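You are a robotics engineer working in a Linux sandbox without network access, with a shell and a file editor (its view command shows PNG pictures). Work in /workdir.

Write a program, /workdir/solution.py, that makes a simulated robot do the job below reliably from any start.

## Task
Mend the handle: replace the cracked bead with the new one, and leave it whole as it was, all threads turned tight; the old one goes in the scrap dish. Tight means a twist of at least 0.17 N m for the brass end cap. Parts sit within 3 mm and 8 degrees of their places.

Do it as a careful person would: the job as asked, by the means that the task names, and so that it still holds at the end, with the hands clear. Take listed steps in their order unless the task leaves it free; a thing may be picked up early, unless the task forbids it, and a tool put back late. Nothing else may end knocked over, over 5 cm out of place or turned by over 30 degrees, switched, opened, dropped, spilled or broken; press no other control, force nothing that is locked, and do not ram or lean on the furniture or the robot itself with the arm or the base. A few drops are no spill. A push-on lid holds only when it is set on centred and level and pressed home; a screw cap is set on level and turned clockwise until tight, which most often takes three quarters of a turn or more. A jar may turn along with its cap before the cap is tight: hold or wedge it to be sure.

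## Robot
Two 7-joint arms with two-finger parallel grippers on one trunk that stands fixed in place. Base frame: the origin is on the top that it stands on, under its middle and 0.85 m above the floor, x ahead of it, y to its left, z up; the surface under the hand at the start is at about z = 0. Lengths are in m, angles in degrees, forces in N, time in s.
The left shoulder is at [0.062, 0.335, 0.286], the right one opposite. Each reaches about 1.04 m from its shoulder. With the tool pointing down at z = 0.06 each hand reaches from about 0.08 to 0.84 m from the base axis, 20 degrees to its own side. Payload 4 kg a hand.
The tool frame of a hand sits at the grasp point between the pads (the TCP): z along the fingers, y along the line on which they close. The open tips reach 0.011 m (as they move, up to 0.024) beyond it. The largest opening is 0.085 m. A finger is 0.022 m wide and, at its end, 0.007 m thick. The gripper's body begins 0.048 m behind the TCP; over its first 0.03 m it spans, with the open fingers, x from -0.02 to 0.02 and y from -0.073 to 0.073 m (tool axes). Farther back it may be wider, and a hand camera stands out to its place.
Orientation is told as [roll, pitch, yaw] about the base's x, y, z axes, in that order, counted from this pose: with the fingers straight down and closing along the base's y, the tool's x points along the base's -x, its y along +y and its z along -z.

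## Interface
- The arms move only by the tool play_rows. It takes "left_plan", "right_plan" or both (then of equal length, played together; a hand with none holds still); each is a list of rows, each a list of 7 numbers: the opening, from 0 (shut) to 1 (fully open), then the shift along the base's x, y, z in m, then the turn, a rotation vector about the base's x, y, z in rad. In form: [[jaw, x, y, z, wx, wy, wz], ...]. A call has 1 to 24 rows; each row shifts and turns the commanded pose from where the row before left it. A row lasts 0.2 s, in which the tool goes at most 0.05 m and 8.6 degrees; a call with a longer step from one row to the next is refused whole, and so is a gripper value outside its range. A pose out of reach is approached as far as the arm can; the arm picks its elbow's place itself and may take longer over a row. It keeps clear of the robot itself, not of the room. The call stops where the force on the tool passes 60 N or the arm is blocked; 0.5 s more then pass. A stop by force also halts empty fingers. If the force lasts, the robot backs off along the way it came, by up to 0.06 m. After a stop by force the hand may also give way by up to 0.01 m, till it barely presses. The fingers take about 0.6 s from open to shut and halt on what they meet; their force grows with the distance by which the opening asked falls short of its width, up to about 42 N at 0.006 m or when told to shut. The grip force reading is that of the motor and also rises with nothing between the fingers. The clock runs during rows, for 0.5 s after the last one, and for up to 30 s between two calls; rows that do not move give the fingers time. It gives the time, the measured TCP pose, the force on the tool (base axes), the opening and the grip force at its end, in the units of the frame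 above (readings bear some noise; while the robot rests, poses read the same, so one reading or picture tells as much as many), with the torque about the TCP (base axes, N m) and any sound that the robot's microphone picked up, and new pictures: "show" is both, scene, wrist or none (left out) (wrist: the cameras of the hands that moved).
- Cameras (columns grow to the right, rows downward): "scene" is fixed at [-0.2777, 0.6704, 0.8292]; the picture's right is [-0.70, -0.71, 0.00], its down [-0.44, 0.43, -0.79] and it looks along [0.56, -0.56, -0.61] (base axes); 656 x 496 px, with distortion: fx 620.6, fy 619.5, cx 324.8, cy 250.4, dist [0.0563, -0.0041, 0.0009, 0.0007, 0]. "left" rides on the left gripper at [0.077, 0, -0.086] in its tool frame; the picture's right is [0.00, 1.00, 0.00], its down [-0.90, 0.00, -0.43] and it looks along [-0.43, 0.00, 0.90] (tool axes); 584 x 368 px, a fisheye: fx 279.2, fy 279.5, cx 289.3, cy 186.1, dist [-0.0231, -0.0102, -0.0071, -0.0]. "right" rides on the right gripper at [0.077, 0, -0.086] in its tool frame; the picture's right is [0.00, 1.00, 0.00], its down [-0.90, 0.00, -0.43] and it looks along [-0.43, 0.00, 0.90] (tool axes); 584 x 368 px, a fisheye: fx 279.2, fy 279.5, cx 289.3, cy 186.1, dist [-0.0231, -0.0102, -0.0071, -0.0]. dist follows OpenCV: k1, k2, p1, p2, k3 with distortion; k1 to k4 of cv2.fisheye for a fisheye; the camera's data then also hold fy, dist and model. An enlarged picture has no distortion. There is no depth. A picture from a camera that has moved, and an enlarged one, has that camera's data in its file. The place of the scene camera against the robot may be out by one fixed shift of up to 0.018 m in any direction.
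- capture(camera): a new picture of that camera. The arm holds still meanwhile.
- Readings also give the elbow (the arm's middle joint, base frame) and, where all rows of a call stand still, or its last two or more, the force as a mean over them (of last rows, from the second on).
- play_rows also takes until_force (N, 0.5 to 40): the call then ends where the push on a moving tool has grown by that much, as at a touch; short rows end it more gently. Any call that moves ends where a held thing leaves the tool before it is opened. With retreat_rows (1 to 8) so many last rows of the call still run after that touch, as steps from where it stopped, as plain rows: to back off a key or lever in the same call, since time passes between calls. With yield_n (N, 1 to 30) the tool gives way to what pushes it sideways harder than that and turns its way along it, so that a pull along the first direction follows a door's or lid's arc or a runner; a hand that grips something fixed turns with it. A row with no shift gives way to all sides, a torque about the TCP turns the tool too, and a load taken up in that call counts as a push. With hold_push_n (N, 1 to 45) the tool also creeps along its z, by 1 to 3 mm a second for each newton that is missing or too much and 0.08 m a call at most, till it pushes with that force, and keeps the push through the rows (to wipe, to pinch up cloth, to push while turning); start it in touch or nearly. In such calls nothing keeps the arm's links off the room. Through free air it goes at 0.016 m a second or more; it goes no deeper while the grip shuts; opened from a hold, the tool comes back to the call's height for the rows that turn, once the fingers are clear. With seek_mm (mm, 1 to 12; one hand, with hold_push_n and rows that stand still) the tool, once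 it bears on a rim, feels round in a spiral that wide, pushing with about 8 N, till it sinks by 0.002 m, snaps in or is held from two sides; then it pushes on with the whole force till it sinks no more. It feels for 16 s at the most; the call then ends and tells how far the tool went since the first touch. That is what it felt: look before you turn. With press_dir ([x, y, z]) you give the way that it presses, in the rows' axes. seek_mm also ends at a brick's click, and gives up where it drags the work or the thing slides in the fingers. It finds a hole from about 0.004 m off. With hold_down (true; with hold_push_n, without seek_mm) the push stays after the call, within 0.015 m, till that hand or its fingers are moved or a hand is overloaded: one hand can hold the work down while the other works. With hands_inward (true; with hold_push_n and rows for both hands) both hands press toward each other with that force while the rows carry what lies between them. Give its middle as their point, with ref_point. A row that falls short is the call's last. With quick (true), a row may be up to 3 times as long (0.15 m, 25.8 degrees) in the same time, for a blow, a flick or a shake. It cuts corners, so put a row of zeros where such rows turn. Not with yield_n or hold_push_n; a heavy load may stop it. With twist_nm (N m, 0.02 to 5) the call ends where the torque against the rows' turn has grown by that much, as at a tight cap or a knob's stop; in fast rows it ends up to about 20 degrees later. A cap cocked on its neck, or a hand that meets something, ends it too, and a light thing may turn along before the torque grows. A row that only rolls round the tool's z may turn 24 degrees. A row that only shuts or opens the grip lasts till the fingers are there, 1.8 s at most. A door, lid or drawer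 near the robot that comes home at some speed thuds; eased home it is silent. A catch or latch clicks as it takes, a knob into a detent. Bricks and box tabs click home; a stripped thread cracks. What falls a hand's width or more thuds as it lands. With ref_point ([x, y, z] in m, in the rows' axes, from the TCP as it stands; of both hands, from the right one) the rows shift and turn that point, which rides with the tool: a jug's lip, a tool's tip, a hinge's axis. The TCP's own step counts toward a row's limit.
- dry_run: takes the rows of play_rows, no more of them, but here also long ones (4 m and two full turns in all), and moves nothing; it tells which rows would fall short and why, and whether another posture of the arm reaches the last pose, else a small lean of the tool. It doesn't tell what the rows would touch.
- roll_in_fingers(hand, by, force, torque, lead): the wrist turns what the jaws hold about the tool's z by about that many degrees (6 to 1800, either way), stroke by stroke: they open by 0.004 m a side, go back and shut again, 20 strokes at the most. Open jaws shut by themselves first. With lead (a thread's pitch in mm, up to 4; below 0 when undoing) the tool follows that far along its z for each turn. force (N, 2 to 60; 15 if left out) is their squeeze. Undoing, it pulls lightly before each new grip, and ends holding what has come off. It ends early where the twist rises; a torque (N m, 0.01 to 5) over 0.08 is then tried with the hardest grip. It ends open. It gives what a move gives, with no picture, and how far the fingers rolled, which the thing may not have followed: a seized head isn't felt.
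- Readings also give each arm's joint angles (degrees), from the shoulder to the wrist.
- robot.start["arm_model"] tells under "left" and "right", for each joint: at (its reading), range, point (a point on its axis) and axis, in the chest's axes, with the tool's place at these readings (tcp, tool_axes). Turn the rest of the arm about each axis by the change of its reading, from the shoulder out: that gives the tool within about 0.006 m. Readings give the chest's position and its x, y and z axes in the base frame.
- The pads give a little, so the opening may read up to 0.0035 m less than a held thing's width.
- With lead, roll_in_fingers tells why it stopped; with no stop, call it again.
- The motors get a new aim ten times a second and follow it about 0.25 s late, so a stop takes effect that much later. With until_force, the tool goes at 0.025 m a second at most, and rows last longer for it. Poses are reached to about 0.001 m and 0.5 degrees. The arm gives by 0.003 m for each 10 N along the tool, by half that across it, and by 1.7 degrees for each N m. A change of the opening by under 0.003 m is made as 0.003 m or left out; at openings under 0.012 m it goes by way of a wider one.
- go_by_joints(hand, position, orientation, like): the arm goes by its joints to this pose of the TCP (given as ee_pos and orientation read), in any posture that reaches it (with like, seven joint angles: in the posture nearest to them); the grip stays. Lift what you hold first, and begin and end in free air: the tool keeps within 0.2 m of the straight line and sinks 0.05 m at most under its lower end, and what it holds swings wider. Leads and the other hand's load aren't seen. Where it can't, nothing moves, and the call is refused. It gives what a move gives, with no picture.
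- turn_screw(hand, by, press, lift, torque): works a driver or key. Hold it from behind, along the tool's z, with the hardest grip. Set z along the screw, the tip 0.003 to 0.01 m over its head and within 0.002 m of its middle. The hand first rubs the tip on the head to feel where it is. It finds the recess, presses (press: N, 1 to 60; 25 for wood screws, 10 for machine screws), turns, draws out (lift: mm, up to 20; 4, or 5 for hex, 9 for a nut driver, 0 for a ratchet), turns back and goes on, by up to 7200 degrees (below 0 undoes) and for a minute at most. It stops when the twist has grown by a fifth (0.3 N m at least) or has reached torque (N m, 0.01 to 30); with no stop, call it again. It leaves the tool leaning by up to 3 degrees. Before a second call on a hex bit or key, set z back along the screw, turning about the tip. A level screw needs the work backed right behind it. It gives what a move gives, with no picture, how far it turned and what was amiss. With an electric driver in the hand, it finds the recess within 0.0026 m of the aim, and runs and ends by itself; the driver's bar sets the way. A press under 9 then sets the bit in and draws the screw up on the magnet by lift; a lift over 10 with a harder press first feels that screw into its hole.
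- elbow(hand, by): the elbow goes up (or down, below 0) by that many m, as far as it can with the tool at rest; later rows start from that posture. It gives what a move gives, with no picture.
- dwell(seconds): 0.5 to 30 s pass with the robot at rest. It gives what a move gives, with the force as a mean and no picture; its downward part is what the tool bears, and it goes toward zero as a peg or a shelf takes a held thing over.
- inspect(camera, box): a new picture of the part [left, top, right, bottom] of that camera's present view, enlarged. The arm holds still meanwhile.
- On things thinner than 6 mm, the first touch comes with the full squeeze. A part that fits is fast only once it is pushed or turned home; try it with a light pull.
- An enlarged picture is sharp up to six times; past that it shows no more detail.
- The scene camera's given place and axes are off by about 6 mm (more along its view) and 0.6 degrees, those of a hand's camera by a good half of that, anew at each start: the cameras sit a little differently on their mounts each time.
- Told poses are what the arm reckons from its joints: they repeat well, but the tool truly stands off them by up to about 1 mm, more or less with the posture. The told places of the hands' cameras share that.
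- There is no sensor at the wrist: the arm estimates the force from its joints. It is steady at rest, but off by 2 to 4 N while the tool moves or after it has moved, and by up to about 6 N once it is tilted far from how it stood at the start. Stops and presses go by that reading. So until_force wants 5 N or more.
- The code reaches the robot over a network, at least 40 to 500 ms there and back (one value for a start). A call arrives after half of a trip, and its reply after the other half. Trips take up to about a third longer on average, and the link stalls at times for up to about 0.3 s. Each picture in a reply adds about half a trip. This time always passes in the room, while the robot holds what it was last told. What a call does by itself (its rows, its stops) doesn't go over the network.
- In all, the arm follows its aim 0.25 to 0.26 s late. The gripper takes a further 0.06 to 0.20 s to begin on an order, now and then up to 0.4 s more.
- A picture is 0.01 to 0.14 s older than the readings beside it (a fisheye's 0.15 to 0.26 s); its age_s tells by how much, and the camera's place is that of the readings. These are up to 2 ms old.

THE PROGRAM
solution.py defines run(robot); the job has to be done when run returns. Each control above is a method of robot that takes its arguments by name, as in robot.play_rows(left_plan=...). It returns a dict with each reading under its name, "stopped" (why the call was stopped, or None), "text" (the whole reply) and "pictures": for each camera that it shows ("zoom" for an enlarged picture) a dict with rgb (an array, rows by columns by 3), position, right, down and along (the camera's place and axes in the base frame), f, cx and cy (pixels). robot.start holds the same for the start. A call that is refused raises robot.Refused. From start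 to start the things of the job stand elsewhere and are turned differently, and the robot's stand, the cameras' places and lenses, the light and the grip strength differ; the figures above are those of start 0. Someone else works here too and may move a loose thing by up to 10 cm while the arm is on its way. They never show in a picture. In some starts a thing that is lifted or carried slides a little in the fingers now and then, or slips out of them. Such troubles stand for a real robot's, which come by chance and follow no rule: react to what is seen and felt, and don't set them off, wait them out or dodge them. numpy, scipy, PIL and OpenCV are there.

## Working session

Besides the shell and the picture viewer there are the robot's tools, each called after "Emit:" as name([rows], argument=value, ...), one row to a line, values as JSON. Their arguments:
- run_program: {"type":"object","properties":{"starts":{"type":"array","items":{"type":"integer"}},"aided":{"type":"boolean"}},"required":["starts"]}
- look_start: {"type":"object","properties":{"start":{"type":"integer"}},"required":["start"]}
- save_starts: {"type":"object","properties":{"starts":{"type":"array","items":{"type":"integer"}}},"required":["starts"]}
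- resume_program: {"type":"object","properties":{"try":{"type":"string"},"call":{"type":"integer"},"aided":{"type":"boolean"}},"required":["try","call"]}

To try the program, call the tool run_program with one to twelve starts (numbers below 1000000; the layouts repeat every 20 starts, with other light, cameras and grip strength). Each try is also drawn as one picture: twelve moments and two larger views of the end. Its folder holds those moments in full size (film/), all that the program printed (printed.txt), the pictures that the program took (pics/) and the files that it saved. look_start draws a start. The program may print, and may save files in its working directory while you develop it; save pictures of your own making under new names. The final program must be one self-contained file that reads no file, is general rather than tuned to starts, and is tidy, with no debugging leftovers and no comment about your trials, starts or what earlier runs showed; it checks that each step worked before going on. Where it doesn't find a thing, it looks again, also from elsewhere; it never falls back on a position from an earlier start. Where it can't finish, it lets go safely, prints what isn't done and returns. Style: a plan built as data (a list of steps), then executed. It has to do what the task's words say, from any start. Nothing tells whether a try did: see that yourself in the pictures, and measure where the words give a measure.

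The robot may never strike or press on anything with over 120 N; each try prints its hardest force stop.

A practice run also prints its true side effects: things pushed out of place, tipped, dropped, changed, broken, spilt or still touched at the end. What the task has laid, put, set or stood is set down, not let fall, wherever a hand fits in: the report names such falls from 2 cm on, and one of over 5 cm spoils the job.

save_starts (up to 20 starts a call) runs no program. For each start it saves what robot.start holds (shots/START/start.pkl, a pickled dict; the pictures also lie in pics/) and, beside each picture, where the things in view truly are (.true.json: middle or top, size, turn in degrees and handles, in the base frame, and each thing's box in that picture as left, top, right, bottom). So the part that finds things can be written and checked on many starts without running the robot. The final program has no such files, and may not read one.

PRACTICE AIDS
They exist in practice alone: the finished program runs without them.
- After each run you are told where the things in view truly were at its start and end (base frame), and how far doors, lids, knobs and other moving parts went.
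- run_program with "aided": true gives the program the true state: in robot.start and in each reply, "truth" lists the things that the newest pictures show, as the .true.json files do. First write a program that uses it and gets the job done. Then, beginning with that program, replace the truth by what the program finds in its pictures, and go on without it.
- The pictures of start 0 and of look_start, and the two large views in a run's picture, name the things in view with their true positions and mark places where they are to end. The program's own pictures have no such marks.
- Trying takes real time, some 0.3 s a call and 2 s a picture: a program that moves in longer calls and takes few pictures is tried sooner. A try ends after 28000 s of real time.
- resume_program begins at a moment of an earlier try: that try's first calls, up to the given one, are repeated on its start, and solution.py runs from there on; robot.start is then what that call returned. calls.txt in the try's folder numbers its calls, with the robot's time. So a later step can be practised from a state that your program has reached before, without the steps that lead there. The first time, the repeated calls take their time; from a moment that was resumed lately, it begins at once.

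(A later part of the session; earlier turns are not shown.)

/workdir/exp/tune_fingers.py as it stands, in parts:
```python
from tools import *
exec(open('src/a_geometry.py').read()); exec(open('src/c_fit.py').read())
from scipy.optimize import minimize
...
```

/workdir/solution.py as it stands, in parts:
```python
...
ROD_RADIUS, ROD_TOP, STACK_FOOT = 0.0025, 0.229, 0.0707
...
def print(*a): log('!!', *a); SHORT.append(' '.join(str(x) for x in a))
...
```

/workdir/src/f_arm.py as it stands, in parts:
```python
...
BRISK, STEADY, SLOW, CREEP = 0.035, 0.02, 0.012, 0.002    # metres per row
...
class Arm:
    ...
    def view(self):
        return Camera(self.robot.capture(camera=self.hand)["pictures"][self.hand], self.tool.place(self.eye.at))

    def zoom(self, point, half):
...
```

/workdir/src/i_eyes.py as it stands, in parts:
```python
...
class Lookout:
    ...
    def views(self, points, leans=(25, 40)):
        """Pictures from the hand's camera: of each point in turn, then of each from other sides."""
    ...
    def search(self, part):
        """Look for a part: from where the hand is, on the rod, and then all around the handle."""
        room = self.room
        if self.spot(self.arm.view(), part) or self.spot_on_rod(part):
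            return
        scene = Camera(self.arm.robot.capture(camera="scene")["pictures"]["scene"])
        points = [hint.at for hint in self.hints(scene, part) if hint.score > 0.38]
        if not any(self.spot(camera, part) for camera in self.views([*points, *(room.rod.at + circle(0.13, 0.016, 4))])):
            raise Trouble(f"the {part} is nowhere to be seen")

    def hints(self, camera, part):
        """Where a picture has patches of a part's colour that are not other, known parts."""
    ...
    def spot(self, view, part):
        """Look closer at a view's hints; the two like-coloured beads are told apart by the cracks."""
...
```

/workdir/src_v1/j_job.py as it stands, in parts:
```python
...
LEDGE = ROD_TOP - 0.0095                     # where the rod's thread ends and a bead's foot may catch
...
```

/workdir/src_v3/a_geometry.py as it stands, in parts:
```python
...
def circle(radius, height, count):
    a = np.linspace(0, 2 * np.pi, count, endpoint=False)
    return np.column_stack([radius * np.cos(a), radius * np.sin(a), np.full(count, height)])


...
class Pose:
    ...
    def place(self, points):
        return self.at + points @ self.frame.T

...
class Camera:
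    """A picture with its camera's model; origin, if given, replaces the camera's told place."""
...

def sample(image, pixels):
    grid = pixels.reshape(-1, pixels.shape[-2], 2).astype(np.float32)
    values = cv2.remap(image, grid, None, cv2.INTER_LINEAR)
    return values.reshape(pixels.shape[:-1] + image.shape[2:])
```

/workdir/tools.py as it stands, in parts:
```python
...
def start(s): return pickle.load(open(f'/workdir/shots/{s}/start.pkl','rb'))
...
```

```bash
cd /workdir && cat src/j_job.py src/k_plan.py
```

```text
# ---------------------------------------------------------------- the job

ASIDE, IN_DISH, ON_ROD = "aside", "into the scrap dish", "on the rod"
SNUG, TIGHT = 0.22, 0.30             # N m
TILTS = {0: 0, 20: 4, 90: 10}        # of a part that is put down, and how much each is disliked


class Job:
    """Each step is a method that tells whether it is finished; it is called again while it is not."""

    def __init__(self, robot):
        self.robot, self.room = robot, Room()
        self.arms = [Arm(robot, hand) for hand in ("left", "right")]
        self.arm = self.pilot = self.lookout = None
        self.held = self.grip = None    # the part in the hand, and its pose in the tool's frame
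        self.ring = None                # how the cap's ring stood
        self.tightened = False

    # ------------------------------------------------------------ steps

    def choose_hand(self):
        """Find the handle and the dish roughly; the hand on the side away from the dish does the work."""
        room = self.room
        cameras = [Camera(picture) for picture in self.robot.start["pictures"].values()]
        room.rod = best(find_handle(camera, HANDLE) for camera in cameras)
        if room.rod.score < 0.2:
            for arm in self.arms:
                arm.park()
            cameras = [Camera(self.robot.capture(camera=name)["pictures"][name]) for name in self.robot.start["pictures"]]
            room.rod = best(find_handle(camera, HANDLE) for camera in cameras)
        if room.rod.score < 0.15:
            raise Trouble("the handle is not to be seen")
        room.dish = best(find_blobs(camera, tint(camera, DISH), room.rod.at + DISH_RIM * UP, 0.25, DISH_HALF)[0]
                         for camera in cameras)
        far_side = 2 * room.rod.at - room.dish.at
        self.arm, idle = sorted(self.arms, key=lambda arm: norm((arm.shoulder - far_side) * FLAT))
        self.pilot = Pilot(self.arm, room)
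        self.lookout = Lookout(self.pilot)
        idle.park()
        return True

    def calibrate(self):
        return self.arm.calibrate() or any(self.arm.calibrate() for _ in self.lookout.handle_views())

    def survey(self):
        self.lookout.find_board()
        self.lookout.search(NEW)
        self.lookout.find_dish()
        return True

    def move(self, part, where):
        """Do the next thing that brings a part nearer to where it belongs."""
        room = self.room
        if part == self.held:
            if where == IN_DISH:
                self.scrap()
            elif where == ASIDE or not self.grip_suits_rod():
                self.set_aside()
            else:
                self.screw_on() if part == CAP else self.thread()
        elif not room.knows(part):
            self.lookout.search(part)
        elif not self.is_at(part, where):
            if part in room.loose:
                self.fetch(part)
            else:
                self.unscrew() if part == CAP else self.unthread(part)
        return self.is_at(part, where)

    def is_at(self, part, where):
        room = self.room
        if where == ON_ROD:
            return part in room.threaded and (part != CAP or self.tightened)
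        if part not in room.loose:
            return False
        return room.in_dish(room.loose[part].at) if where == IN_DISH else room.loose[part].at[2] < VICE_TOP

    def look_into_dish(self):
        self.lookout.find_dish()
        if CRACKED in self.room.loose:
            self.lookout.confirm(CRACKED)
        return True

    def inspect_handle(self):
        """With the hand drawn back: the beads must show in their order."""
        return self.lookout.find_rod()

    def recover(self):
        """After a trouble: note a lost part, open empty fingers and draw the hand up."""
        if self.arm:
            self.arm.play(self.arm.still(3))
            slipped = self.held and self.arm.opening < 0.015
            if slipped or not self.held:
                self.let_go()
            if not slipped:
                self.pilot.shun()
            self.arm.play(self.arm.rows([raised(self.arm.tool)], SLOW))

    # ------------------------------------------------------------ holding

    def close_on(self, part, pose):
        self.arm.set_jaws(SHUT)
        if not 0.018 < self.arm.opening < 0.036:
            raise Trouble(f"the fingers did not close on the {part}")
        self.room.forget(part)
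        self.held, self.grip = part, self.arm.tool.inverse() @ pose
        self.grip.at[1] = 0
        if part != CAP:
            self.grip.frame = frame_along(self.grip.axis * np.sign(self.grip.axis @ [1, 0, -1]))

    def let_go(self, opening=OPEN):
        self.arm.set_jaws(opening)
        self.held = self.grip = None

    def held_pose(self):
        return self.arm.tool @ self.grip

    def check_hold(self):
        if self.arm.opening < 0.015:
            raise Trouble(f"the {self.held} slipped out of the fingers")

    def see_grip(self, camera):
        """See how the held part lies in the fingers now, and tell whether that could be made out."""
        self.check_hold()
        pose = fit_held(camera, self.held, self.held_pose(), self.arm.tool.frame[:, 1])
        if pose:
            self.grip = self.arm.tool.inverse() @ pose
        return pose is not None

    def grip_suits_rod(self):
        """The cap must turn true with the wrist; a bead's bore must lead the rod past the hand."""
        if self.held == CAP:
            return angle(self.grip.axis, -UP) < 4 and norm(self.grip.at * FLAT) < 0.0025
        return 43 < angle(self.grip.axis, -UP) < 72 and self.grip.axis[0] > 0.6 and abs(self.grip.axis[1]) < 0.15

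    # ------------------------------------------------------------ taking

    def come_over(self, part, height, lean, gap):
        """Bring the open hand a gap over a part on the rod; gives the part's pose and the grasp for it."""
        room = self.room
        guess = Pose(room.rod.at + height * UP, np.eye(3))
        tool = self.pilot.approach(grasps(part, guess, lean), rod_way, part)
        if tool is None:
            raise Trouble(f"the hand cannot get at the {part}")
        self.arm.move(tool.moved(gap * UP), pace=STEADY)
        seen = self.lookout.on_rod(part, height)
        if seen is None:
            self.pilot.shun()
            self.lookout.find_rod()
            raise Trouble(f"the {part} is not to be made out on the rod")
        room.rod = Pose(seen.at * FLAT, np.eye(3))
        return seen.at_height(height), tool.moved(room.rod.at - guess.at * FLAT)

    def unscrew(self):
        arm = self.arm
        cap, tool = self.come_over(CAP, CAP_SEAT, 0, 0.04)
        self.ring = self.ring or cap
        arm.move(tool.moved(0.008 * UP), pace=SLOW)
        arm.move(tool, pace=SLOW)
        if not any("come off" in arm.roll(by=-1800, force=60, lead=-THREAD_PITCH)[1] for _ in range(5)):
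            raise Trouble("the cap does not come off")
        self.close_on(CAP, Pose(arm.tool.place(grip_point(CAP, tool.frame)), np.eye(3)))
        arm.move(arm.tool.moved(0.03 * UP), pace=SLOW)
        self.check_hold()

    def unthread(self, part):
        bead, tool = self.come_over(part, seat_height(self.room.threaded.index(part)), 52, 0.008)
        self.arm.move(tool, pace=2 * CREEP)
        self.close_on(part, Pose(bead.at, np.eye(3)))
        self.arm.move(self.arm.tool.at_height(ROD_TOP + 0.04), pace=SLOW)
        self.check_hold()

    def fetch(self, part):
        """Pick a loose part up, looking at it anew from far and from near."""
        arm = self.arm
        arm.set_jaws(OPEN)
        tool = self.approach_part(part)
        from_far = self.lookout.confirm(part)
        tool = self.approach_part(part, tool)
        arm.move(bench_way(tool)[1], pace=SLOW)
        pose = self.lookout.confirm(part)
        shift = pose.at - from_far.at
        if norm(shift) > 0.006:
            raise Trouble(f"the {part} has moved")
        arm.feel(tool.moved(shift * FLAT), pace=2 * CREEP, force=8)
        self.close_on(part, pose)
        arm.move(*bench_way(arm.tool)[1::-1], pace=STEADY)
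        self.check_hold()

    def approach_part(self, part, like=None):
        """Line up for a grasp that suits the rod if there is room for one, else any; best one like a given one."""
        pose, options, extra = self.room.loose[part], [], []
        wanted = [0] if part == CAP and not is_lying(pose) else WORKING_LEANS
        for askew in (0, -40, 40) if is_lying(pose) else (0,):
            for lean in range(-120 if part == CAP else 0, 125, 10 if askew else 5):
                for tool in grasps(part, Pose(pose.at, turn(UP, askew) @ pose.frame), lean):
                    unlike = 3 * norm(turn_between(tool.frame, like.frame)) if like else 0
                    options.append(tool)
                    extra.append(unlike + (14 if askew else 7 * (abs(lean) not in wanted)))
        tool = self.pilot.approach(options, bench_way, part, np.array(extra))
        if tool is None:
            self.room.forget(part)
            self.room.board_doubt = 0.008
            raise Trouble(f"the hand cannot get at the {part}")
        self.arm.move(bench_way(tool)[0])
        return tool

    # ------------------------------------------------------------ putting down

    def set_aside(self):
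        self.set_down(self.room.free_spots(), OPEN)

    def scrap(self):
        self.lookout.find_dish()
        self.set_down(self.room.dish_spots(), NARROW)

    def approach_spot(self, spots, opening):
        """Line up to stand the held part up if the grip allows, else to lay it so that it can be taken better."""
        part, options, extra = self.held, [], []
        for tilt, dislike in TILTS.items() if len(spots) else ():
            tools = placings(part, self.grip, self.arm.tool.frame, spots, tilt)
            settled = part == CRACKED or self.grip_suits_rod()
            regrasp = 0 if settled else self.regrasp_costs(tools if tilt == 90 else tools[:len(spots)])
            options += tools
            extra += [dislike + np.resize(regrasp, len(tools))]
        tool = self.pilot.approach(options, bench_way, part, np.ravel(extra), opening)
        if tool is None:
            raise Trouble(f"there is no room to put the {part} down")
        self.arm.move(bench_way(tool)[0])
        return tool

    def regrasp_costs(self, placings):
        """For each way to put the held part down: how awkward the best grasp toward the rod would then be."""
        part, poses = self.held, [tool @ self.grip for tool in placings]
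        if is_lying(poses[0]):
            slants = ((0, -48), (180, 55)) if part == CAP else ((0, -30), (180, -30))
            ways = [[tool_frame(angle_about(UP, [1, 0, 0], pose.axis) + swing, lean) for pose in poses]
                    for swing, lean in slants]
        else:
            ways = [[tool_frame(heading, 0 if part == CAP else 52)] * len(poses) for heading in HEADINGS[::4]]
        return np.min([self.pilot.costs([Pose(pose.at - frame @ grip_point(part, frame), frame)
                                         for pose, frame in zip(poses, frames)], bench_way, part)
                       for frames in ways], 0)

    def set_down(self, spots, opening):
        arm, part = self.arm, self.held
        tool = self.approach_spot(spots, opening)
        place = tool @ self.grip
        self.see_grip(arm.zoom(self.held_pose().at, 0.028))
        tool = holding(self.grip, tool.frame, place.at, place.axis)
        hindered = arm.feel(bench_way(tool)[1], pace=0.005, force=10)
        self.check_hold()
        if hindered:
            self.room.taken.append(place.at)
            raise Trouble(f"something is in the way of the {part}")
        if not arm.feel(tool.moved(-0.014 * UP)):
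            raise Trouble(f"the {part} found nothing to rest on")
        self.check_hold()
        self.room.loose[part] = self.room.rested(part, self.held_pose())
        self.let_go(opening)
        arm.move(*bench_way(arm.tool)[1::-1], pace=STEADY)
        self.lookout.confirm(part)

    # ------------------------------------------------------------ putting on the rod

    def aim_at_rod(self, options):
        """Hold the part beside the rod's tip, so that one picture shows both.

        Gives the tool pose that has the part upright on the rod's axis, at the height 0.
        """
        room, arm = self.room, self.arm
        tool = self.pilot.approach(options, rod_way, self.held)
        if tool is None:
            raise Trouble(f"the {self.held} cannot be brought upright over the rod")
        tool = holding(self.grip, tool.frame, room.rod.at + (ROD_TOP + middle_height(self.held) + 0.01) * UP)
        arm.move(tool.moved(0.02 * UP if self.held == CAP else 0.022 * unit(tool.frame[:, 0] * FLAT)))
        near = room.rod.at + ROD_TOP * UP
        camera = arm.zoom((near + self.held_pose().at) / 2, 0.032)
        if not self.see_grip(camera):
            self.set_aside()
            raise Trouble("the part was not to be made out in the fingers")
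        if not self.grip_suits_rod():
            raise Trouble(f"the {self.held} has slid in the fingers")
        tip = fit_tip(camera, near)
        return holding(self.grip, tool.frame, (tip.at if tip.score > 0.7 else near) * FLAT)

    def lower_onto_rod(self, options, seat):
        """Lower the held part over the rod until it bears at its seat, feeling round where it catches."""
        arm = self.arm
        base, foot = self.aim_at_rod(options), middle_height(self.held)
        arm.move(base.moved((ROD_TOP + foot + 0.01) * UP), pace=SLOW)
        arm.move(base.moved((ROD_TOP + foot + 0.005) * UP), pace=CREEP)
        stages = [(ROD_TOP + foot + 0.001, CREEP), (LEDGE + foot - 0.004, CREEP), (seat + 0.006, 0.005), (seat - 0.005, CREEP)]
        for _ in range(4):
            for height, pace in stages:
                if seat - 0.006 < height < self.held_pose().at[2] and arm.feel(base.moved(height * UP), pace):
                    break
            self.check_hold()
            if self.held_pose().at[2] > seat + 0.003:
                arm.seek()
                self.check_hold()
                base = arm.tool.moved(-self.held_pose().at[2] * UP)
            if self.held_pose().at[2] < seat + 0.003:
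                return
        raise Trouble(f"the {self.held} does not go down the rod")

    def thread(self):
        room, arm, part = self.room, self.arm, self.held
        seat = room.rod.at + seat_height(len(room.threaded)) * UP
        self.lower_onto_rod(all_round(holding(self.grip, arm.tool.frame, seat), seat), seat[2])
        self.let_go()
        arm.move(arm.tool.moved(0.008 * UP), pace=SLOW)
        if self.lookout.on_rod(part, seat[2]):
            room.threaded.append(part)
        arm.move(raised(arm.tool), pace=STEADY)

    def screw_on(self):
        """Set the cap on so that its ring will end as it stood, and turn it until the twist rises."""
        room, arm = self.room, self.arm
        seat = room.rod.at + (CAP_SEAT + THREAD_LENGTH) * UP
        tool = holding(self.grip, arm.tool.frame, seat)
        swing = angle_about(UP, (tool @ self.grip).frame[:, 0], self.ring.frame[:, 0]) + THREAD_TURN
        self.lower_onto_rod(all_round(tool, seat, (swing, swing + 180)), seat[2])
        self.held = self.grip = None
        turned, stop = 0, ""
        while "twist" not in stop and turned < 2 * THREAD_TURN:
            rolled, stop = arm.roll(by=1800, force=25, lead=THREAD_PITCH, torque=SNUG)
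            turned += max(rolled, 60)
        if "twist" not in stop or turned < 0.8 * THREAD_TURN:
            raise Trouble("the cap does not run down its thread")
        arm.roll(by=30, force=60, lead=THREAD_PITCH, torque=TIGHT)
        self.let_go()
        arm.move(arm.tool.moved(0.04 * UP), pace=SLOW)
        if self.lookout.on_rod(CAP, CAP_SEAT):
            room.threaded.append(CAP)
            self.tightened = True
        arm.move(raised(arm.tool), pace=STEADY)


# ---------------------------------------------------------------- the plan

@dataclass
class Step:
    words: str
    action: object
    details: tuple = ()
    tries: int = 2


def move_step(part, where):
    return Step(f"put the {part} {where}", Job.move, (part, where), tries=30)


def make_plan():
    above = [*HANDLE[HANDLE.index(CRACKED) + 1:], CAP]
    return [Step("find the handle", Job.choose_hand),
            Step("check the hand's camera", Job.calibrate),
            Step("find the board, the new bead and the dish", Job.survey),
            *(move_step(part, ASIDE) for part in reversed(above)),
            move_step(CRACKED, IN_DISH),
            *(move_step(part, ON_ROD) for part in (NEW, *above)),
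            Step("look into the scrap dish", Job.look_into_dish),
            move_step(CRACKED, IN_DISH),
            Step("look the handle over", Job.inspect_handle)]


def carry_out(job, step):
    for _ in range(step.tries):
        try:
            if step.action(job, *step.details):
                return True
        except (Trouble, job.robot.Refused, ValueError, cv2.error) as trouble:
            print(f"{step.words}: {trouble}")
            job.recover()
    return False


def run(robot):
    job, plan = Job(robot), make_plan()
    for number, step in enumerate(plan):
        if not carry_out(job, step):
            if job.held:
                carry_out(job, move_step(job.held, ASIDE))
            job.recover()
            print("Not done:", "; ".join(step.words for step in plan[number:]))
            return
    print("The handle is mended.")
```

```bash
cd /workdir && python3 - <<'EOF'
import re
def sub(p,a,b):
    s=open(p).read(); assert s.count(a)==1,(p,a,s.count(a)); open(p,'w').write(s.replace(a,b))
sub('src/i_eyes.py','''        points = [hint.at for hint in self.hints(scene, part) if hint.score > 0.38]
        if not any(self.spot(camera, part) for camera in self.views([*points, *(room.rod.at + circle(0.13, 0.016, 4))])):
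''','''        points = [hint.at for hint in self.hints(scene, part) if hint.score > 0.38]
        points += list(room.rod.at + circle(0.13, 0.016, 4))
        if not any(self.spot(camera, part) for camera in self.views(points)):
''')
sub('src/j_job.py','''            cameras = [Camera(self.robot.capture(camera=name)["pictures"][name]) for name in self.robot.start["pictures"]]
''','''            cameras = [capture(self.robot, name) for name in self.robot.start["pictures"]]
''')
sub('src/j_job.py','''        stages = [(ROD_TOP + foot + 0.001, CREEP), (LEDGE + foot - 0.004, CREEP), (seat + 0.006, 0.005), (seat - 0.005, CREEP)]
''','''        stages = [(ROD_TOP + foot + 0.001, CREEP), (LEDGE + foot - 0.004, CREEP),
                  (seat + 0.006, 0.005), (seat - 0.005, CREEP)]
''')
sub('src/i_eyes.py','''        scene = Camera(self.arm.robot.capture(camera="scene")["pictures"]["scene"])
''','''        scene = capture(self.arm.robot, "scene")
''')
sub('src/f_arm.py','''        return Camera(self.robot.capture(camera=self.hand)["pictures"][self.hand], self.tool.place(self.eye.at))
''','''        return capture(self.robot, self.hand, self.tool.place(self.eye.at))
''')
sub('src/a_geometry.py','''def sample(image, pixels):
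''','''def capture(robot, name, origin=None):
    return Camera(robot.capture(camera=name)["pictures"][name], origin)


def sample(image, pixels):
''')
EOF
./mk.sh clean && awk 'length>120 {print FILENAME":"FNR": "$0}' solution.py; python3 -m pyflakes solution.py 2>&1 | head; python3 - <<'EOF'
import ast,re
src=open('/workdir/solution.py').read()
t=ast.parse(src)
names=set()
for n in ast.walk(t):
    if isinstance(n,(ast.FunctionDef,ast.ClassDef)): names.add(n.name)
for n in t.body:
    if isinstance(n,ast.Assign):
        for x in ast.walk(n.targets[0]):
            if isinstance(x,ast.Name): names.add(x.id)
for n in sorted(names):
    c=len(re.findall(r'\b'+n+r'\b',src))
    if c<2: print('unused',n)
# blank lines before top-level defs
L=src.split('\n')
for i,l in enumerate(L):
    if re.match(r'(def |class |@dataclass|# ----)',l) and not L[i-1].startswith('@'):
        b=0
        while L[i-1-b]=='' : b+=1
        prev=L[i-1-b]
        if b!=2 and not prev.startswith('# ----'): print(i+1,b,l[:50])
print([ (i+1) for i in range(len(L)-3) if L[i]==L[i+1]==L[i+2]==''])
EOF
grep -n "open(\|import \|print(" solution.py
```

```text
1493 solution.py
python3.13: No module named pyflakes
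unused __matmul__
[]
7:from dataclasses import dataclass
9:import cv2
10:import numpy as np
11:from scipy.spatial.transform import Rotation
1479:            print(f"{step.words}: {trouble}")
1491:            print("Not done:", "; ".join(step.words for step in plan[number:]))
1493:    print("The handle is mended.")
```

Emit:
run_program(starts=[40,41,42,43,44,45,46,47,48,49], aided=false)

```text
start 40: the program ran to its end; ended at 806 s after 413 calls; force stops 0; side effects: none; picture: runs/019_start40/film.png
truly, at the start (base frame, m): brown bead middle [0.208, 0.0, 0.081], turned -90.0 degrees; orange bead middle [0.208, 0.0, 0.102], turned -90.0 degrees; new bead middle [0.044, 0.123, 0.011], turned -138.0 degrees; green bead middle [0.208, 0.0, 0.144], turned -90.0 degrees; teal bead middle [0.208, 0.0, 0.165], turned -90.0 degrees; blue bead middle [0.208, 0.0, 0.186], turned -90.0 degrees; purple bead middle [0.208, 0.0, 0.207], turned -90.0 degrees; brass end cap middle [0.208, 0.0, 0.235], turned -90.0 degrees; cracked bead middle [0.208, 0.0, 0.123], turned -90.0 degrees; scrap dish top [0.238, -0.14, 0.013], turned -90.0 degrees; eyelet press lever middle [0.395, -0.48, 0.299], turned to -0.0 degrees (shut 0.0, open 50.0); scrap dish middle [0.238, -0.14, 0.019], turned -90.0 degrees; handle vice middle [0.212, 0.0, 0.119], turned -90.0 degrees; mending board middle [0.208, 0.0, 0.005], turned -90.0 degrees; label printer power switch middle [0.64, -0.21, 0.073], turned to -7.0 degrees (shut -7.0, open 7.0); eyelet press ram middle [0.42, -0.48, 0.109], slid to -0.0 (shut 0.0, open 0.022)
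truly, at the end (base frame, m): brown bead middle [0.208, 0.0, 0.081], turned -90.0 degrees; orange bead middle [0.208, 0.0, 0.102], turned -90.0 degrees; new bead middle [0.208, 0.0, 0.123], turned -138.0 degrees; green bead middle [0.208, 0.001, 0.144], turned -91.0 degrees; teal bead middle [0.208, 0.0, 0.165], turned 30.0 degrees; blue bead middle [0.209, 0.0, 0.186], turned -91.0 degrees; purple bead middle [0.208, 0.0, 0.207], turned -92.0 degrees; brass end cap middle [0.208, 0.0, 0.235], turned -90.0 degrees; cracked bead middle [0.23, -0.141, 0.024], turned -80.0 degrees; scrap dish top [0.238, -0.14, 0.013], turned -90.0 degrees; eyelet press lever middle [0.395, -0.48, 0.299], turned to -0.0 degrees (shut 0.0, open 50.0); handle vice middle [0.212, 0.0, 0.119], turned -90.0 degrees; mending board middle [0.208, 0.0, 0.005], turned -90.0 degrees; scrap dish middle [0.238, -0.14, 0.019], turned -90.0 degrees; eyelet press ram middle [0.42, -0.48, 0.109], slid to -0.0 (shut 0.0, open 0.022)
truly, parts that move: eyelet press lever turns from 0 (shut) to 50 (open) degrees: -0 at the start, -0 to -0 on the way, -0 at the end; label printer power switch turns from -7 (shut) to 7 (open) degrees: -7 at the start, -7 to -7 on the way, -7 at the end; eyelet press ram slides from 0 (shut) to 22 (open) mm: -0 at the start, -0 to -0 on the way, -0 at the end; work table second drawer slides from 0 (shut) to 296 (open) mm: 0 at the start, 0 to 0 on the way, 0 at the end; work table third drawer slides from 0 (shut) to 296 (open) mm: 0 at the start, 0 to 0 on the way, 0 at the end; parcel scale tare button slides from 0 (shut) to 2 (open) mm: -0 at the start, -0 to -0 on the way, -0 at the end
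The handle is mended.

start 41: the program ran to its end; ended at 846 s after 407 calls; force stops 0; side effects: none; picture: runs/019_start41/film.png
truly, at the start (base frame, m): brown bead middle [0.208, 0.0, 0.081], turned -90.0 degrees; orange bead middle [0.208, 0.0, 0.102], turned -90.0 degrees; new bead middle [0.11, 0.203, 0.02], turned 17.0 degrees; green bead middle [0.208, 0.0, 0.144], turned -90.0 degrees; teal bead middle [0.208, 0.0, 0.165], turned -90.0 degrees; blue bead middle [0.208, 0.0, 0.186], turned -90.0 degrees; purple bead middle [0.208, 0.0, 0.207], turned -90.0 degrees; brass end cap middle [0.208, 0.0, 0.235], turned -90.0 degrees; cracked bead middle [0.208, 0.0, 0.123], turned -90.0 degrees; scrap dish top [0.238, -0.14, 0.013], turned -90.0 degrees; eyelet press lever middle [0.395, -0.48, 0.299], turned to -0.0 degrees (shut 0.0, open 50.0)
truly, at the end (base frame, m): brown bead middle [0.208, 0.0, 0.081], turned -90.0 degrees; orange bead middle [0.208, 0.0, 0.102], turned -90.0 degrees; new bead middle [0.208, 0.0, 0.123], turned 35.0 degrees; green bead middle [0.209, 0.0, 0.144], turned -68.0 degrees; teal bead middle [0.209, 0.0, 0.165], turned -80.0 degrees; blue bead middle [0.208, 0.001, 0.186], turned 36.0 degrees; purple bead middle [0.208, 0.0, 0.207], turned -90.0 degrees; brass end cap middle [0.208, 0.0, 0.235], turned -86.0 degrees; cracked bead middle [0.238, -0.149, 0.024], turned -80.0 degrees; scrap dish top [0.238, -0.14, 0.013], turned -90.0 degrees; eyelet press lever middle [0.395, -0.48, 0.299], turned to -0.0 degrees (shut 0.0, open 50.0); handle vice middle [0.212, 0.0, 0.119], turned -90.0 degrees; mending board middle [0.208, 0.0, 0.005], turned -90.0 degrees; scrap dish middle [0.238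, -0.14, 0.019], turned -90.0 degrees; eyelet press ram middle [0.42, -0.48, 0.109], slid to -0.0 (shut 0.0, open 0.022)
truly, parts that move: eyelet press lever turns from 0 (shut) to 50 (open) degrees: -0 at the start, -0 to -0 on the way, -0 at the end; eyelet press ram slides from 0 (shut) to 22 (open) mm: -0 at the start, -0 to -0 on the way, -0 at the end; parcel scale tare button slides from 0 (shut) to 2 (open) mm: -0 at the start, -0 to -0 on the way, -0 at the end; label printer power switch turns from -7 (shut) to 7 (open) degrees: -7 at the start, -7 to -7 on the way, -7 at the end; work table second drawer slides from 0 (shut) to 296 (open) mm: 0 at the start, 0 to 0 on the way, 0 at the end
The handle is mended.

start 42: the program ran to its end; ended at 779 s after 409 calls; force stops 0; side effects: none; picture: runs/019_start42/film.png
truly, at the start (base frame, m): brown bead middle [0.208, 0.0, 0.081], turned -90.0 degrees; orange bead middle [0.208, 0.0, 0.102], turned -90.0 degrees; new bead middle [0.143, 0.201, 0.02], turned -39.0 degrees; green bead middle [0.208, 0.0, 0.144], turned -90.0 degrees; teal bead middle [0.208, 0.0, 0.165], turned -90.0 degrees; blue bead middle [0.208, 0.0, 0.186], turned -90.0 degrees; purple bead middle [0.208, 0.0, 0.207], turned -90.0 degrees; brass end cap middle [0.208, 0.0, 0.235], turned -90.0 degrees; cracked bead middle [0.208, 0.0, 0.123], turned -90.0 degrees; scrap dish top [0.238, -0.14, 0.013], turned -90.0 degrees; eyelet press lever middle [0.395, -0.48, 0.299], turned to -0.0 degrees (shut 0.0, open 50.0); handle vice middle [0.212, 0.0, 0.119], turned -90.0 degrees; mending board middle [0.208, 0.0, 0.005], turned -90.0 degrees
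truly, at the end (base frame, m): brown bead middle [0.208, 0.0, 0.081], turned -90.0 degrees; orange bead middle [0.208, 0.0, 0.102], turned -90.0 degrees; new bead middle [0.208, 0.0, 0.123], turned -9.0 degrees; green bead middle [0.208, 0.0, 0.144], turned -109.0 degrees; teal bead middle [0.208, 0.0, 0.165], turned -80.0 degrees; blue bead middle [0.208, 0.0, 0.186], turned 39.0 degrees; purple bead middle [0.208, 0.0, 0.207], turned -90.0 degrees; brass end cap middle [0.208, 0.0, 0.235], turned -88.0 degrees; cracked bead middle [0.23, -0.141, 0.024], turned -69.0 degrees; scrap dish top [0.238, -0.14, 0.013], turned -90.0 degrees; eyelet press lever middle [0.395, -0.48, 0.299], turned to -0.0 degrees (shut 0.0, open 50.0); handle vice middle [0.212, 0.0, 0.119], turned -90.0 degrees; mending board middle [0.208, 0.0, 0.005], turned -90.0 degrees; scrap dish middle [0.238, -0.14, 0.019], turned -90.0 degrees; eyelet press ram middle [0.42, -0.48, 0.109], slid to -0.0 (shut 0.0, open 0.022)
truly, parts that move: eyelet press lever turns from 0 (shut) to 50 (open) degrees: -0 at the start, -0 to -0 on the way, -0 at the end; eyelet press ram slides from 0 (shut) to 22 (open) mm: -0 at the start, -0 to -0 on the way, -0 at the end; parcel scale tare button slides from 0 (shut) to 2 (open) mm: -0 at the start, -0 to -0 on the way, -0 at the end; label printer power switch turns from -7 (shut) to 7 (open) degrees: -7 at the start, -7 to -7 on the way, -7 at the end; work table second drawer slides from 0 (shut) to 296 (open) mm: 0 at the start, 0 to 0 on the way, 0 at the end
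The handle is mended.

start 43: the program ran to its end; ended at 798 s after 426 calls; force stops 0; side effects: none; picture: runs/019_start43/film.png
truly, at the start (base frame, m): brown bead middle [0.208, 0.0, 0.081], turned -90.0 degrees; orange bead middle [0.208, 0.0, 0.102], turned -90.0 degrees; new bead middle [0.137, 0.18, 0.02], turned 176.0 degrees; green bead middle [0.208, 0.0, 0.144], turned -90.0 degrees; teal bead middle [0.208, 0.0, 0.165], turned -90.0 degrees; blue bead middle [0.208, 0.0, 0.186], turned -90.0 degrees; purple bead middle [0.208, 0.0, 0.207], turned -90.0 degrees; brass end cap middle [0.208, 0.0, 0.235], turned -90.0 degrees; cracked bead middle [0.208, 0.0, 0.123], turned -90.0 degrees; scrap dish top [0.238, -0.14, 0.013], turned -90.0 degrees; eyelet press lever middle [0.395, -0.48, 0.299], turned to -0.0 degrees (shut 0.0, open 50.0); scrap dish middle [0.238, -0.14, 0.019], turned -90.0 degrees; handle vice middle [0.212, 0.0, 0.119], turned -90.0 degrees; eyelet press ram middle [0.42, -0.48, 0.109], slid to -0.0 (shut 0.0, open 0.022)
truly, at the end (base frame, m): brown bead middle [0.208, -0.001, 0.081], turned -90.0 degrees; orange bead middle [0.208, -0.001, 0.102], turned -90.0 degrees; new bead middle [0.207, -0.001, 0.123], turned -149.0 degrees; green bead middle [0.207, -0.001, 0.144], turned -100.0 degrees; teal bead middle [0.208, -0.001, 0.165], turned -101.0 degrees; blue bead middle [0.208, -0.001, 0.186], turned 40.0 degrees; purple bead middle [0.208, -0.001, 0.207], turned -101.0 degrees; brass end cap middle [0.208, -0.001, 0.235], turned -88.0 degrees; cracked bead middle [0.231, -0.141, 0.024], turned -70.0 degrees; scrap dish top [0.238, -0.14, 0.013], turned -90.0 degrees; eyelet press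 lever middle [0.395, -0.48, 0.299], turned to -0.0 degrees (shut 0.0, open 50.0); handle vice middle [0.212, -0.001, 0.119], turned -90.0 degrees; mending board middle [0.208, 0.0, 0.005], turned -90.0 degrees; scrap dish middle [0.238, -0.14, 0.019], turned -90.0 degrees; eyelet press ram middle [0.42, -0.48, 0.109], slid to -0.0 (shut 0.0, open 0.022)
truly, parts that move: eyelet press lever turns from 0 (shut) to 50 (open) degrees: -0 at the start, -0 to -0 on the way, -0 at the end; eyelet press ram slides from 0 (shut) to 22 (open) mm: -0 at the start, -0 to -0 on the way, -0 at the end; parcel scale tare button slides from 0 (shut) to 2 (open) mm: -0 at the start, -0 to -0 on the way, -0 at the end; label printer power switch turns from -7 (shut) to 7 (open) degrees: -7 at the start, -7 to -7 on the way, -7 at the end; work table second drawer slides from 0 (shut) to 296 (open) mm: 0 at the start, 0 to 0 on the way, 0 at the end
put the new bead on the rod: the new bead is not where it was thought to be
The handle is mended.

start 44: the program ran to its end; ended at 898 s after 468 calls; force stops 0; side effects: none; picture: runs/019_start44/film.png
truly, at the start (base frame, m): brown bead middle [0.208, 0.0, 0.081], turned -90.0 degrees; orange bead middle [0.208, 0.0, 0.102], turned -90.0 degrees; new bead middle [0.051, 0.083, 0.011], turned 114.0 degrees; green bead middle [0.208, 0.0, 0.144], turned -90.0 degrees; teal bead middle [0.208, 0.0, 0.165], turned -90.0 degrees; blue bead middle [0.208, 0.0, 0.186], turned -90.0 degrees; purple bead middle [0.208, 0.0, 0.207], turned -90.0 degrees; brass end cap middle [0.208, 0.0, 0.235], turned -90.0 degrees; cracked bead middle [0.208, 0.0, 0.123], turned -90.0 degrees; scrap dish top [0.238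, -0.14, 0.013], turned -90.0 degrees; eyelet press lever middle [0.395, -0.48, 0.299], turned to -0.0 degrees (shut 0.0, open 50.0); label printer power switch middle [0.64, -0.21, 0.073], turned to -7.0 degrees (shut -7.0, open 7.0); label printer print button middle [0.64, -0.305, 0.07], slid to -0.0 (shut 0.0, open 0.002); scrap dish middle [0.238, -0.14, 0.019], turned -90.0 degrees; parcel scale tare button middle [0.614, -0.095, 0.019], slid to -0.0 (shut 0.0, open 0.002); eyelet press ram middle [0.42, -0.48, 0.109], slid to -0.0 (shut 0.0, open 0.022)
truly, at the end (base frame, m): brown bead middle [0.208, 0.0, 0.081], turned -90.0 degrees; orange bead middle [0.208, 0.0, 0.102], turned -90.0 degrees; new bead middle [0.208, -0.001, 0.123], turned 114.0 degrees; green bead middle [0.207, -0.001, 0.144], turned -100.0 degrees; teal bead middle [0.208, 0.0, 0.165], turned 29.0 degrees; blue bead middle [0.208, 0.0, 0.186], turned -100.0 degrees; purple bead middle [0.208, -0.001, 0.207], turned -90.0 degrees; brass end cap middle [0.208, 0.0, 0.235], turned -84.0 degrees; cracked bead middle [0.232, -0.143, 0.024], turned -80.0 degrees; scrap dish top [0.239, -0.14, 0.013], turned -89.0 degrees; eyelet press lever middle [0.395, -0.48, 0.299], turned to -0.0 degrees (shut 0.0, open 50.0); handle vice middle [0.212, 0.0, 0.119], turned -90.0 degrees; mending board middle [0.208, 0.0, 0.005], turned -90.0 degrees; scrap dish middle [0.239, -0.14, 0.019], turned -89.0 degrees; eyelet press ram middle [0.42, -0.48, 0.109], slid to -0.0 (shut 0.0, open 0.022)
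truly, parts that move: eyelet press lever turns from 0 (shut) to 50 (open) degrees: -0 at the start, -0 to -0 on the way, -0 at the end; label printer power switch turns from -7 (shut) to 7 (open) degrees: -7 at the start, -7 to -7 on the way, -7 at the end; label printer print button slides from 0 (shut) to 2 (open) mm: -0 at the start, -0 to -0 on the way, -0 at the end; parcel scale tare button slides from 0 (shut) to 2 (open) mm: -0 at the start, -0 to -0 on the way, -0 at the end; eyelet press ram slides from 0 (shut) to 22 (open) mm: -0 at the start, -0 to -0 on the way, -0 at the end; work table second drawer slides from 0 (shut) to 296 (open) mm: 0 at the start, 0 to 0 on the way, 0 at the end
put the end cap aside: stopped in row 8 (left hand): the held thing left the tool; the commanded pose is now the measured one
put the end cap on the rod: stopped in row 7 (left hand): the held thing left the tool; the commanded pose is now the measured one
The handle is mended.

start 45: the program ran to its end; ended at 829 s after 447 calls; force stops 0; side effects: none; picture: runs/019_start45/film.png
truly, at the start (base frame, m): brown bead middle [0.208, 0.0, 0.081], turned -90.0 degrees; orange bead middle [0.208, 0.0, 0.102], turned -90.0 degrees; new bead middle [0.15, 0.207, 0.02], turned 68.0 degrees; green bead middle [0.208, 0.0, 0.144], turned -90.0 degrees; teal bead middle [0.208, 0.0, 0.165], turned -90.0 degrees; blue bead middle [0.208, 0.0, 0.186], turned -90.0 degrees; purple bead middle [0.208, 0.0, 0.207], turned -90.0 degrees; brass end cap middle [0.208, 0.0, 0.235], turned -90.0 degrees; cracked bead middle [0.208, 0.0, 0.123], turned -90.0 degrees; scrap dish top [0.238, -0.14, 0.013], turned -90.0 degrees; scrap dish middle [0.238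, -0.14, 0.019], turned -90.0 degrees; handle vice middle [0.212, 0.0, 0.119], turned -90.0 degrees; eyelet press lever middle [0.395, -0.48, 0.299], turned to -0.0 degrees (shut 0.0, open 50.0); mending board middle [0.208, 0.0, 0.005], turned -90.0 degrees; label printer power switch middle [0.64, -0.21, 0.073], turned to -7.0 degrees (shut -7.0, open 7.0); parcel scale tare button middle [0.614, -0.095, 0.019], slid to -0.0 (shut 0.0, open 0.002)
truly, at the end (base frame, m): brown bead middle [0.208, 0.0, 0.081], turned -90.0 degrees; orange bead middle [0.208, 0.0, 0.102], turned -90.0 degrees; new bead middle [0.208, 0.0, 0.123], turned 68.0 degrees; green bead middle [0.208, 0.0, 0.144], turned -68.0 degrees; teal bead middle [0.208, -0.001, 0.165], turned -79.0 degrees; blue bead middle [0.208, -0.001, 0.186], turned 30.0 degrees; purple bead middle [0.209, 0.0, 0.207], turned -90.0 degrees; brass end cap middle [0.208, 0.0, 0.235], turned -88.0 degrees; cracked bead middle [0.24, -0.147, 0.024], turned -80.0 degrees; scrap dish top [0.238, -0.14, 0.013], turned -90.0 degrees; eyelet press lever middle [0.395, -0.48, 0.299], turned to -0.0 degrees (shut 0.0, open 50.0); handle vice middle [0.212, 0.0, 0.119], turned -90.0 degrees; mending board middle [0.208, 0.0, 0.005], turned -90.0 degrees; scrap dish middle [0.238, -0.14, 0.019], turned -90.0 degrees; eyelet press ram middle [0.42, -0.48, 0.109], slid to -0.0 (shut 0.0, open 0.022)
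truly, parts that move: eyelet press lever turns from 0 (shut) to 50 (open) degrees: -0 at the start, -0 to -0 on the way, -0 at the end; label printer power switch turns from -7 (shut) to 7 (open) degrees: -7 at the start, -7 to -7 on the way, -7 at the end; parcel scale tare button slides from 0 (shut) to 2 (open) mm: -0 at the start, -0 to -0 on the way, -0 at the end; eyelet press ram slides from 0 (shut) to 22 (open) mm: -0 at the start, -0 to -0 on the way, -0 at the end
put the end cap aside: stopped in row 6 (left hand): the held thing left the tool; the commanded pose is now the measured one
The handle is mended.

start 46: the program ran to its end; ended at 755 s after 394 calls; force stops 0; side effects: none; picture: runs/019_start46/film.png
truly, at the start (base frame, m): brown bead middle [0.208, 0.0, 0.081], turned -90.0 degrees; orange bead middle [0.208, 0.0, 0.102], turned -90.0 degrees; new bead middle [0.059, 0.073, 0.011], turned 137.0 degrees; green bead middle [0.208, 0.0, 0.144], turned -90.0 degrees; teal bead middle [0.208, 0.0, 0.165], turned -90.0 degrees; blue bead middle [0.208, 0.0, 0.186], turned -90.0 degrees; purple bead middle [0.208, 0.0, 0.207], turned -90.0 degrees; brass end cap middle [0.208, 0.0, 0.235], turned -90.0 degrees; cracked bead middle [0.208, 0.0, 0.123], turned -90.0 degrees; scrap dish top [0.238, -0.14, 0.013], turned -90.0 degrees; eyelet press lever middle [0.395, -0.48, 0.299], turned to -0.0 degrees (shut 0.0, open 50.0); eyelet press ram middle [0.42, -0.48, 0.109], slid to -0.0 (shut 0.0, open 0.022); label printer power switch middle [0.64, -0.21, 0.073], turned to -7.0 degrees (shut -7.0, open 7.0); handle vice middle [0.212, 0.0, 0.119], turned -90.0 degrees; label printer print button middle [0.64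, -0.305, 0.07], slid to -0.0 (shut 0.0, open 0.002); scrap dish middle [0.238, -0.14, 0.019], turned -90.0 degrees
truly, at the end (base frame, m): brown bead middle [0.208, 0.0, 0.081], turned -90.0 degrees; orange bead middle [0.208, 0.001, 0.102], turned -90.0 degrees; new bead middle [0.208, 0.0, 0.123], turned 136.0 degrees; green bead middle [0.208, 0.0, 0.144], turned -100.0 degrees; teal bead middle [0.208, 0.0, 0.165], turned 50.0 degrees; blue bead middle [0.208, 0.0, 0.186], turned -87.0 degrees; purple bead middle [0.208, 0.0, 0.207], turned -89.0 degrees; brass end cap middle [0.208, 0.0, 0.235], turned -91.0 degrees; cracked bead middle [0.234, -0.143, 0.024], turned -70.0 degrees; scrap dish top [0.238, -0.14, 0.013], turned -90.0 degrees; eyelet press lever middle [0.395, -0.48, 0.299], turned to -0.0 degrees (shut 0.0, open 50.0); handle vice middle [0.212, 0.0, 0.119], turned -90.0 degrees; mending board middle [0.208, 0.0, 0.005], turned -90.0 degrees; scrap dish middle [0.238, -0.14, 0.019], turned -90.0 degrees; eyelet press ram middle [0.42, -0.48, 0.109], slid to -0.0 (shut 0.0, open 0.022)
truly, parts that move: eyelet press lever turns from 0 (shut) to 50 (open) degrees: -0 at the start, -0 to -0 on the way, -0 at the end; eyelet press ram slides from 0 (shut) to 22 (open) mm: -0 at the start, -0 to -0 on the way, -0 at the end; label printer power switch turns from -7 (shut) to 7 (open) degrees: -7 at the start, -7 to -7 on the way, -7 at the end; label printer print button slides from 0 (shut) to 2 (open) mm: -0 at the start, -0 to -0 on the way, -0 at the end; work table second drawer slides from 0 (shut) to 296 (open) mm: 0 at the start, 0 to 0 on the way, 0 at the end; work table third drawer slides from 0 (shut) to 296 (open) mm: 0 at the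 start, 0 to 0 on the way, 0 at the end; parcel scale tare button slides from 0 (shut) to 2 (open) mm: -0 at the start, -0 to -0 on the way, -0 at the end
The handle is mended.

start 47: the program ran to its end; ended at 781 s after 405 calls; force stops 0; side effects: none; picture: runs/019_start47/film.png
truly, at the start (base frame, m): brown bead middle [0.208, 0.05, 0.081], turned -90.0 degrees; orange bead middle [0.208, 0.05, 0.102], turned -90.0 degrees; new bead middle [0.099, 0.172, 0.02], turned -71.0 degrees; green bead middle [0.208, 0.05, 0.144], turned -90.0 degrees; teal bead middle [0.208, 0.05, 0.165], turned -90.0 degrees; blue bead middle [0.208, 0.05, 0.186], turned -90.0 degrees; purple bead middle [0.208, 0.05, 0.207], turned -90.0 degrees; brass end cap middle [0.208, 0.05, 0.235], turned -90.0 degrees; cracked bead middle [0.208, 0.05, 0.123], turned -90.0 degrees; scrap dish top [0.238, -0.09, 0.013], turned -90.0 degrees; eyelet press lever middle [0.395, -0.43, 0.299], turned to -0.0 degrees (shut 0.0, open 50.0); scrap dish middle [0.238, -0.09, 0.019], turned -90.0 degrees; handle vice middle [0.212, 0.05, 0.119], turned -90.0 degrees; label printer power switch middle [0.64, -0.16, 0.073], turned to -7.0 degrees (shut -7.0, open 7.0)
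truly, at the end (base frame, m): brown bead middle [0.208, 0.05, 0.081], turned -90.0 degrees; orange bead middle [0.208, 0.05, 0.102], turned -90.0 degrees; new bead middle [0.207, 0.05, 0.123], turned -72.0 degrees; green bead middle [0.207, 0.05, 0.144], turned -91.0 degrees; teal bead middle [0.208, 0.05, 0.165], turned 49.0 degrees; blue bead middle [0.207, 0.05, 0.186], turned -50.0 degrees; purple bead middle [0.207, 0.05, 0.207], turned -79.0 degrees; brass end cap middle [0.208, 0.05, 0.235], turned -90.0 degrees; cracked bead middle [0.234, -0.1, 0.024], turned -70.0 degrees; scrap dish top [0.238, -0.09, 0.013], turned -90.0 degrees; eyelet press lever middle [0.395, -0.43, 0.299], turned to -0.0 degrees (shut 0.0, open 50.0); handle vice middle [0.212, 0.05, 0.119], turned -90.0 degrees; mending board middle [0.208, 0.05, 0.005], turned -90.0 degrees; scrap dish middle [0.238, -0.09, 0.019], turned -90.0 degrees; eyelet press ram middle [0.42, -0.43, 0.109], slid to -0.0 (shut 0.0, open 0.022)
truly, parts that move: eyelet press lever turns from 0 (shut) to 50 (open) degrees: -0 at the start, -0 to -0 on the way, -0 at the end; label printer power switch turns from -7 (shut) to 7 (open) degrees: -7 at the start, -7 to -7 on the way, -7 at the end; eyelet press ram slides from 0 (shut) to 22 (open) mm: -0 at the start, -0 to -0 on the way, -0 at the end; parcel scale tare button slides from 0 (shut) to 2 (open) mm: -0 at the start, -0 to -0 on the way, -0 at the end; work table second drawer slides from 0 (shut) to 296 (open) mm: 0 at the start, 0 to 0 on the way, 0 at the end
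The handle is mended.

start 48: the program ran to its end; ended at 816 s after 417 calls; force stops 0; side effects: none; picture: runs/019_start48/film.png
truly, at the start (base frame, m): brown bead middle [0.208, 0.05, 0.081], turned -90.0 degrees; orange bead middle [0.208, 0.05, 0.102], turned -90.0 degrees; new bead middle [0.121, 0.2, 0.02], turned 148.0 degrees; green bead middle [0.208, 0.05, 0.144], turned -90.0 degrees; teal bead middle [0.208, 0.05, 0.165], turned -90.0 degrees; blue bead middle [0.208, 0.05, 0.186], turned -90.0 degrees; purple bead middle [0.208, 0.05, 0.207], turned -90.0 degrees; brass end cap middle [0.208, 0.05, 0.235], turned -90.0 degrees; cracked bead middle [0.208, 0.05, 0.123], turned -90.0 degrees; scrap dish top [0.238, -0.09, 0.013], turned -90.0 degrees; eyelet press lever middle [0.395, -0.43, 0.299], turned to -0.0 degrees (shut 0.0, open 50.0); scrap dish middle [0.238, -0.09, 0.019], turned -90.0 degrees; handle vice middle [0.212, 0.05, 0.119], turned -90.0 degrees; bag handle leaflet middle [0.703, 0.318, 0.133], turned -91.0 degrees; label printer power switch middle [0.64, -0.16, 0.073], turned to -7.0 degrees (shut -7.0, open 7.0); mending board middle [0.208, 0.05, 0.005], turned -90.0 degrees
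truly, at the end (base frame, m): brown bead middle [0.208, 0.05, 0.081], turned -90.0 degrees; orange bead middle [0.208, 0.05, 0.102], turned -90.0 degrees; new bead middle [0.208, 0.05, 0.123], turned 158.0 degrees; green bead middle [0.208, 0.049, 0.144], turned 50.0 degrees; teal bead middle [0.207, 0.05, 0.165], turned -20.0 degrees; blue bead middle [0.208, 0.05, 0.186], turned -87.0 degrees; purple bead middle [0.208, 0.05, 0.207], turned -80.0 degrees; brass end cap middle [0.208, 0.05, 0.235], turned -87.0 degrees; cracked bead middle [0.242, -0.097, 0.024], turned -80.0 degrees; scrap dish top [0.238, -0.09, 0.013], turned -90.0 degrees; eyelet press lever middle [0.395, -0.43, 0.299], turned to -0.0 degrees (shut 0.0, open 50.0); handle vice middle [0.212, 0.05, 0.119], turned -90.0 degrees; mending board middle [0.208, 0.05, 0.005], turned -90.0 degrees; scrap dish middle [0.238, -0.09, 0.019], turned -90.0 degrees; eyelet press ram middle [0.42, -0.43, 0.109], slid to -0.0 (shut 0.0, open 0.022)
truly, parts that move: eyelet press lever turns from 0 (shut) to 50 (open) degrees: -0 at the start, -0 to -0 on the way, -0 at the end; label printer power switch turns from -7 (shut) to 7 (open) degrees: -7 at the start, -7 to -7 on the way, -7 at the end; eyelet press ram slides from 0 (shut) to 22 (open) mm: -0 at the start, -0 to -0 on the way, -0 at the end; parcel scale tare button slides from 0 (shut) to 2 (open) mm: -0 at the start, -0 to -0 on the way, -0 at the end; work table second drawer slides from 0 (shut) to 296 (open) mm: 0 at the start, 0 to 0 on the way, 0 at the end
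The handle is mended.

start 49: the program ran to its end; ended at 796 s after 415 calls; force stops 0; side effects: none; picture: runs/019_start49/film.png
truly, at the start (base frame, m): brown bead middle [0.208, 0.0, 0.081], turned -90.0 degrees; orange bead middle [0.208, 0.0, 0.102], turned -90.0 degrees; new bead middle [0.053, 0.141, 0.011], turned 169.0 degrees; green bead middle [0.208, 0.0, 0.144], turned -90.0 degrees; teal bead middle [0.208, 0.0, 0.165], turned -90.0 degrees; blue bead middle [0.208, 0.0, 0.186], turned -90.0 degrees; purple bead middle [0.208, 0.0, 0.207], turned -90.0 degrees; brass end cap middle [0.208, 0.0, 0.235], turned -90.0 degrees; cracked bead middle [0.208, 0.0, 0.123], turned -90.0 degrees; scrap dish top [0.238, -0.14, 0.013], turned -90.0 degrees; eyelet press lever middle [0.395, -0.48, 0.299], turned to -0.0 degrees (shut 0.0, open 50.0); scrap dish middle [0.238, -0.14, 0.019], turned -90.0 degrees; handle vice middle [0.212, 0.0, 0.119], turned -90.0 degrees; mending board middle [0.208, 0.0, 0.005], turned -90.0 degrees; label printer power switch middle [0.64, -0.21, 0.073], turned to -7.0 degrees (shut -7.0, open 7.0); eyelet press ram middle [0.42, -0.48, 0.109], slid to -0.0 (shut 0.0, open 0.022)
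truly, at the end (base frame, m): brown bead middle [0.208, 0.0, 0.081], turned -90.0 degrees; orange bead middle [0.208, 0.0, 0.102], turned -90.0 degrees; new bead middle [0.207, 0.0, 0.123], turned 169.0 degrees; green bead middle [0.207, 0.0, 0.144], turned -112.0 degrees; teal bead middle [0.208, 0.001, 0.165], turned 30.0 degrees; blue bead middle [0.208, 0.001, 0.186], turned -100.0 degrees; purple bead middle [0.208, 0.0, 0.207], turned -91.0 degrees; brass end cap middle [0.208, 0.0, 0.235], turned -88.0 degrees; cracked bead middle [0.232, -0.14, 0.024], turned -82.0 degrees; scrap dish top [0.238, -0.14, 0.013], turned -90.0 degrees; eyelet press lever middle [0.395, -0.48, 0.299], turned to -0.0 degrees (shut 0.0, open 50.0); handle vice middle [0.212, 0.0, 0.119], turned -90.0 degrees; mending board middle [0.208, 0.0, 0.005], turned -90.0 degrees; scrap dish middle [0.238, -0.14, 0.019], turned -90.0 degrees; eyelet press ram middle [0.42, -0.48, 0.109], slid to -0.0 (shut 0.0, open 0.022)
truly, parts that move: eyelet press lever turns from 0 (shut) to 50 (open) degrees: -0 at the start, -0 to -0 on the way, -0 at the end; label printer power switch turns from -7 (shut) to 7 (open) degrees: -7 at the start, -7 to -7 on the way, -7 at the end; eyelet press ram slides from 0 (shut) to 22 (open) mm: -0 at the start, -0 to -0 on the way, -0 at the end; work table second drawer slides from 0 (shut) to 296 (open) mm: 0 at the start, 0 to 0 on the way, 0 at the end; work table third drawer slides from 0 (shut) to 296 (open) mm: 0 at the start, 0 to 0 on the way, 0 at the end; parcel scale tare button slides from 0 (shut) to 2 (open) mm: -0 at the start, -0 to -0 on the way, -0 at the end
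put the green bead on the rod: the green bead is not where it was thought to be
The handle is mended.
```

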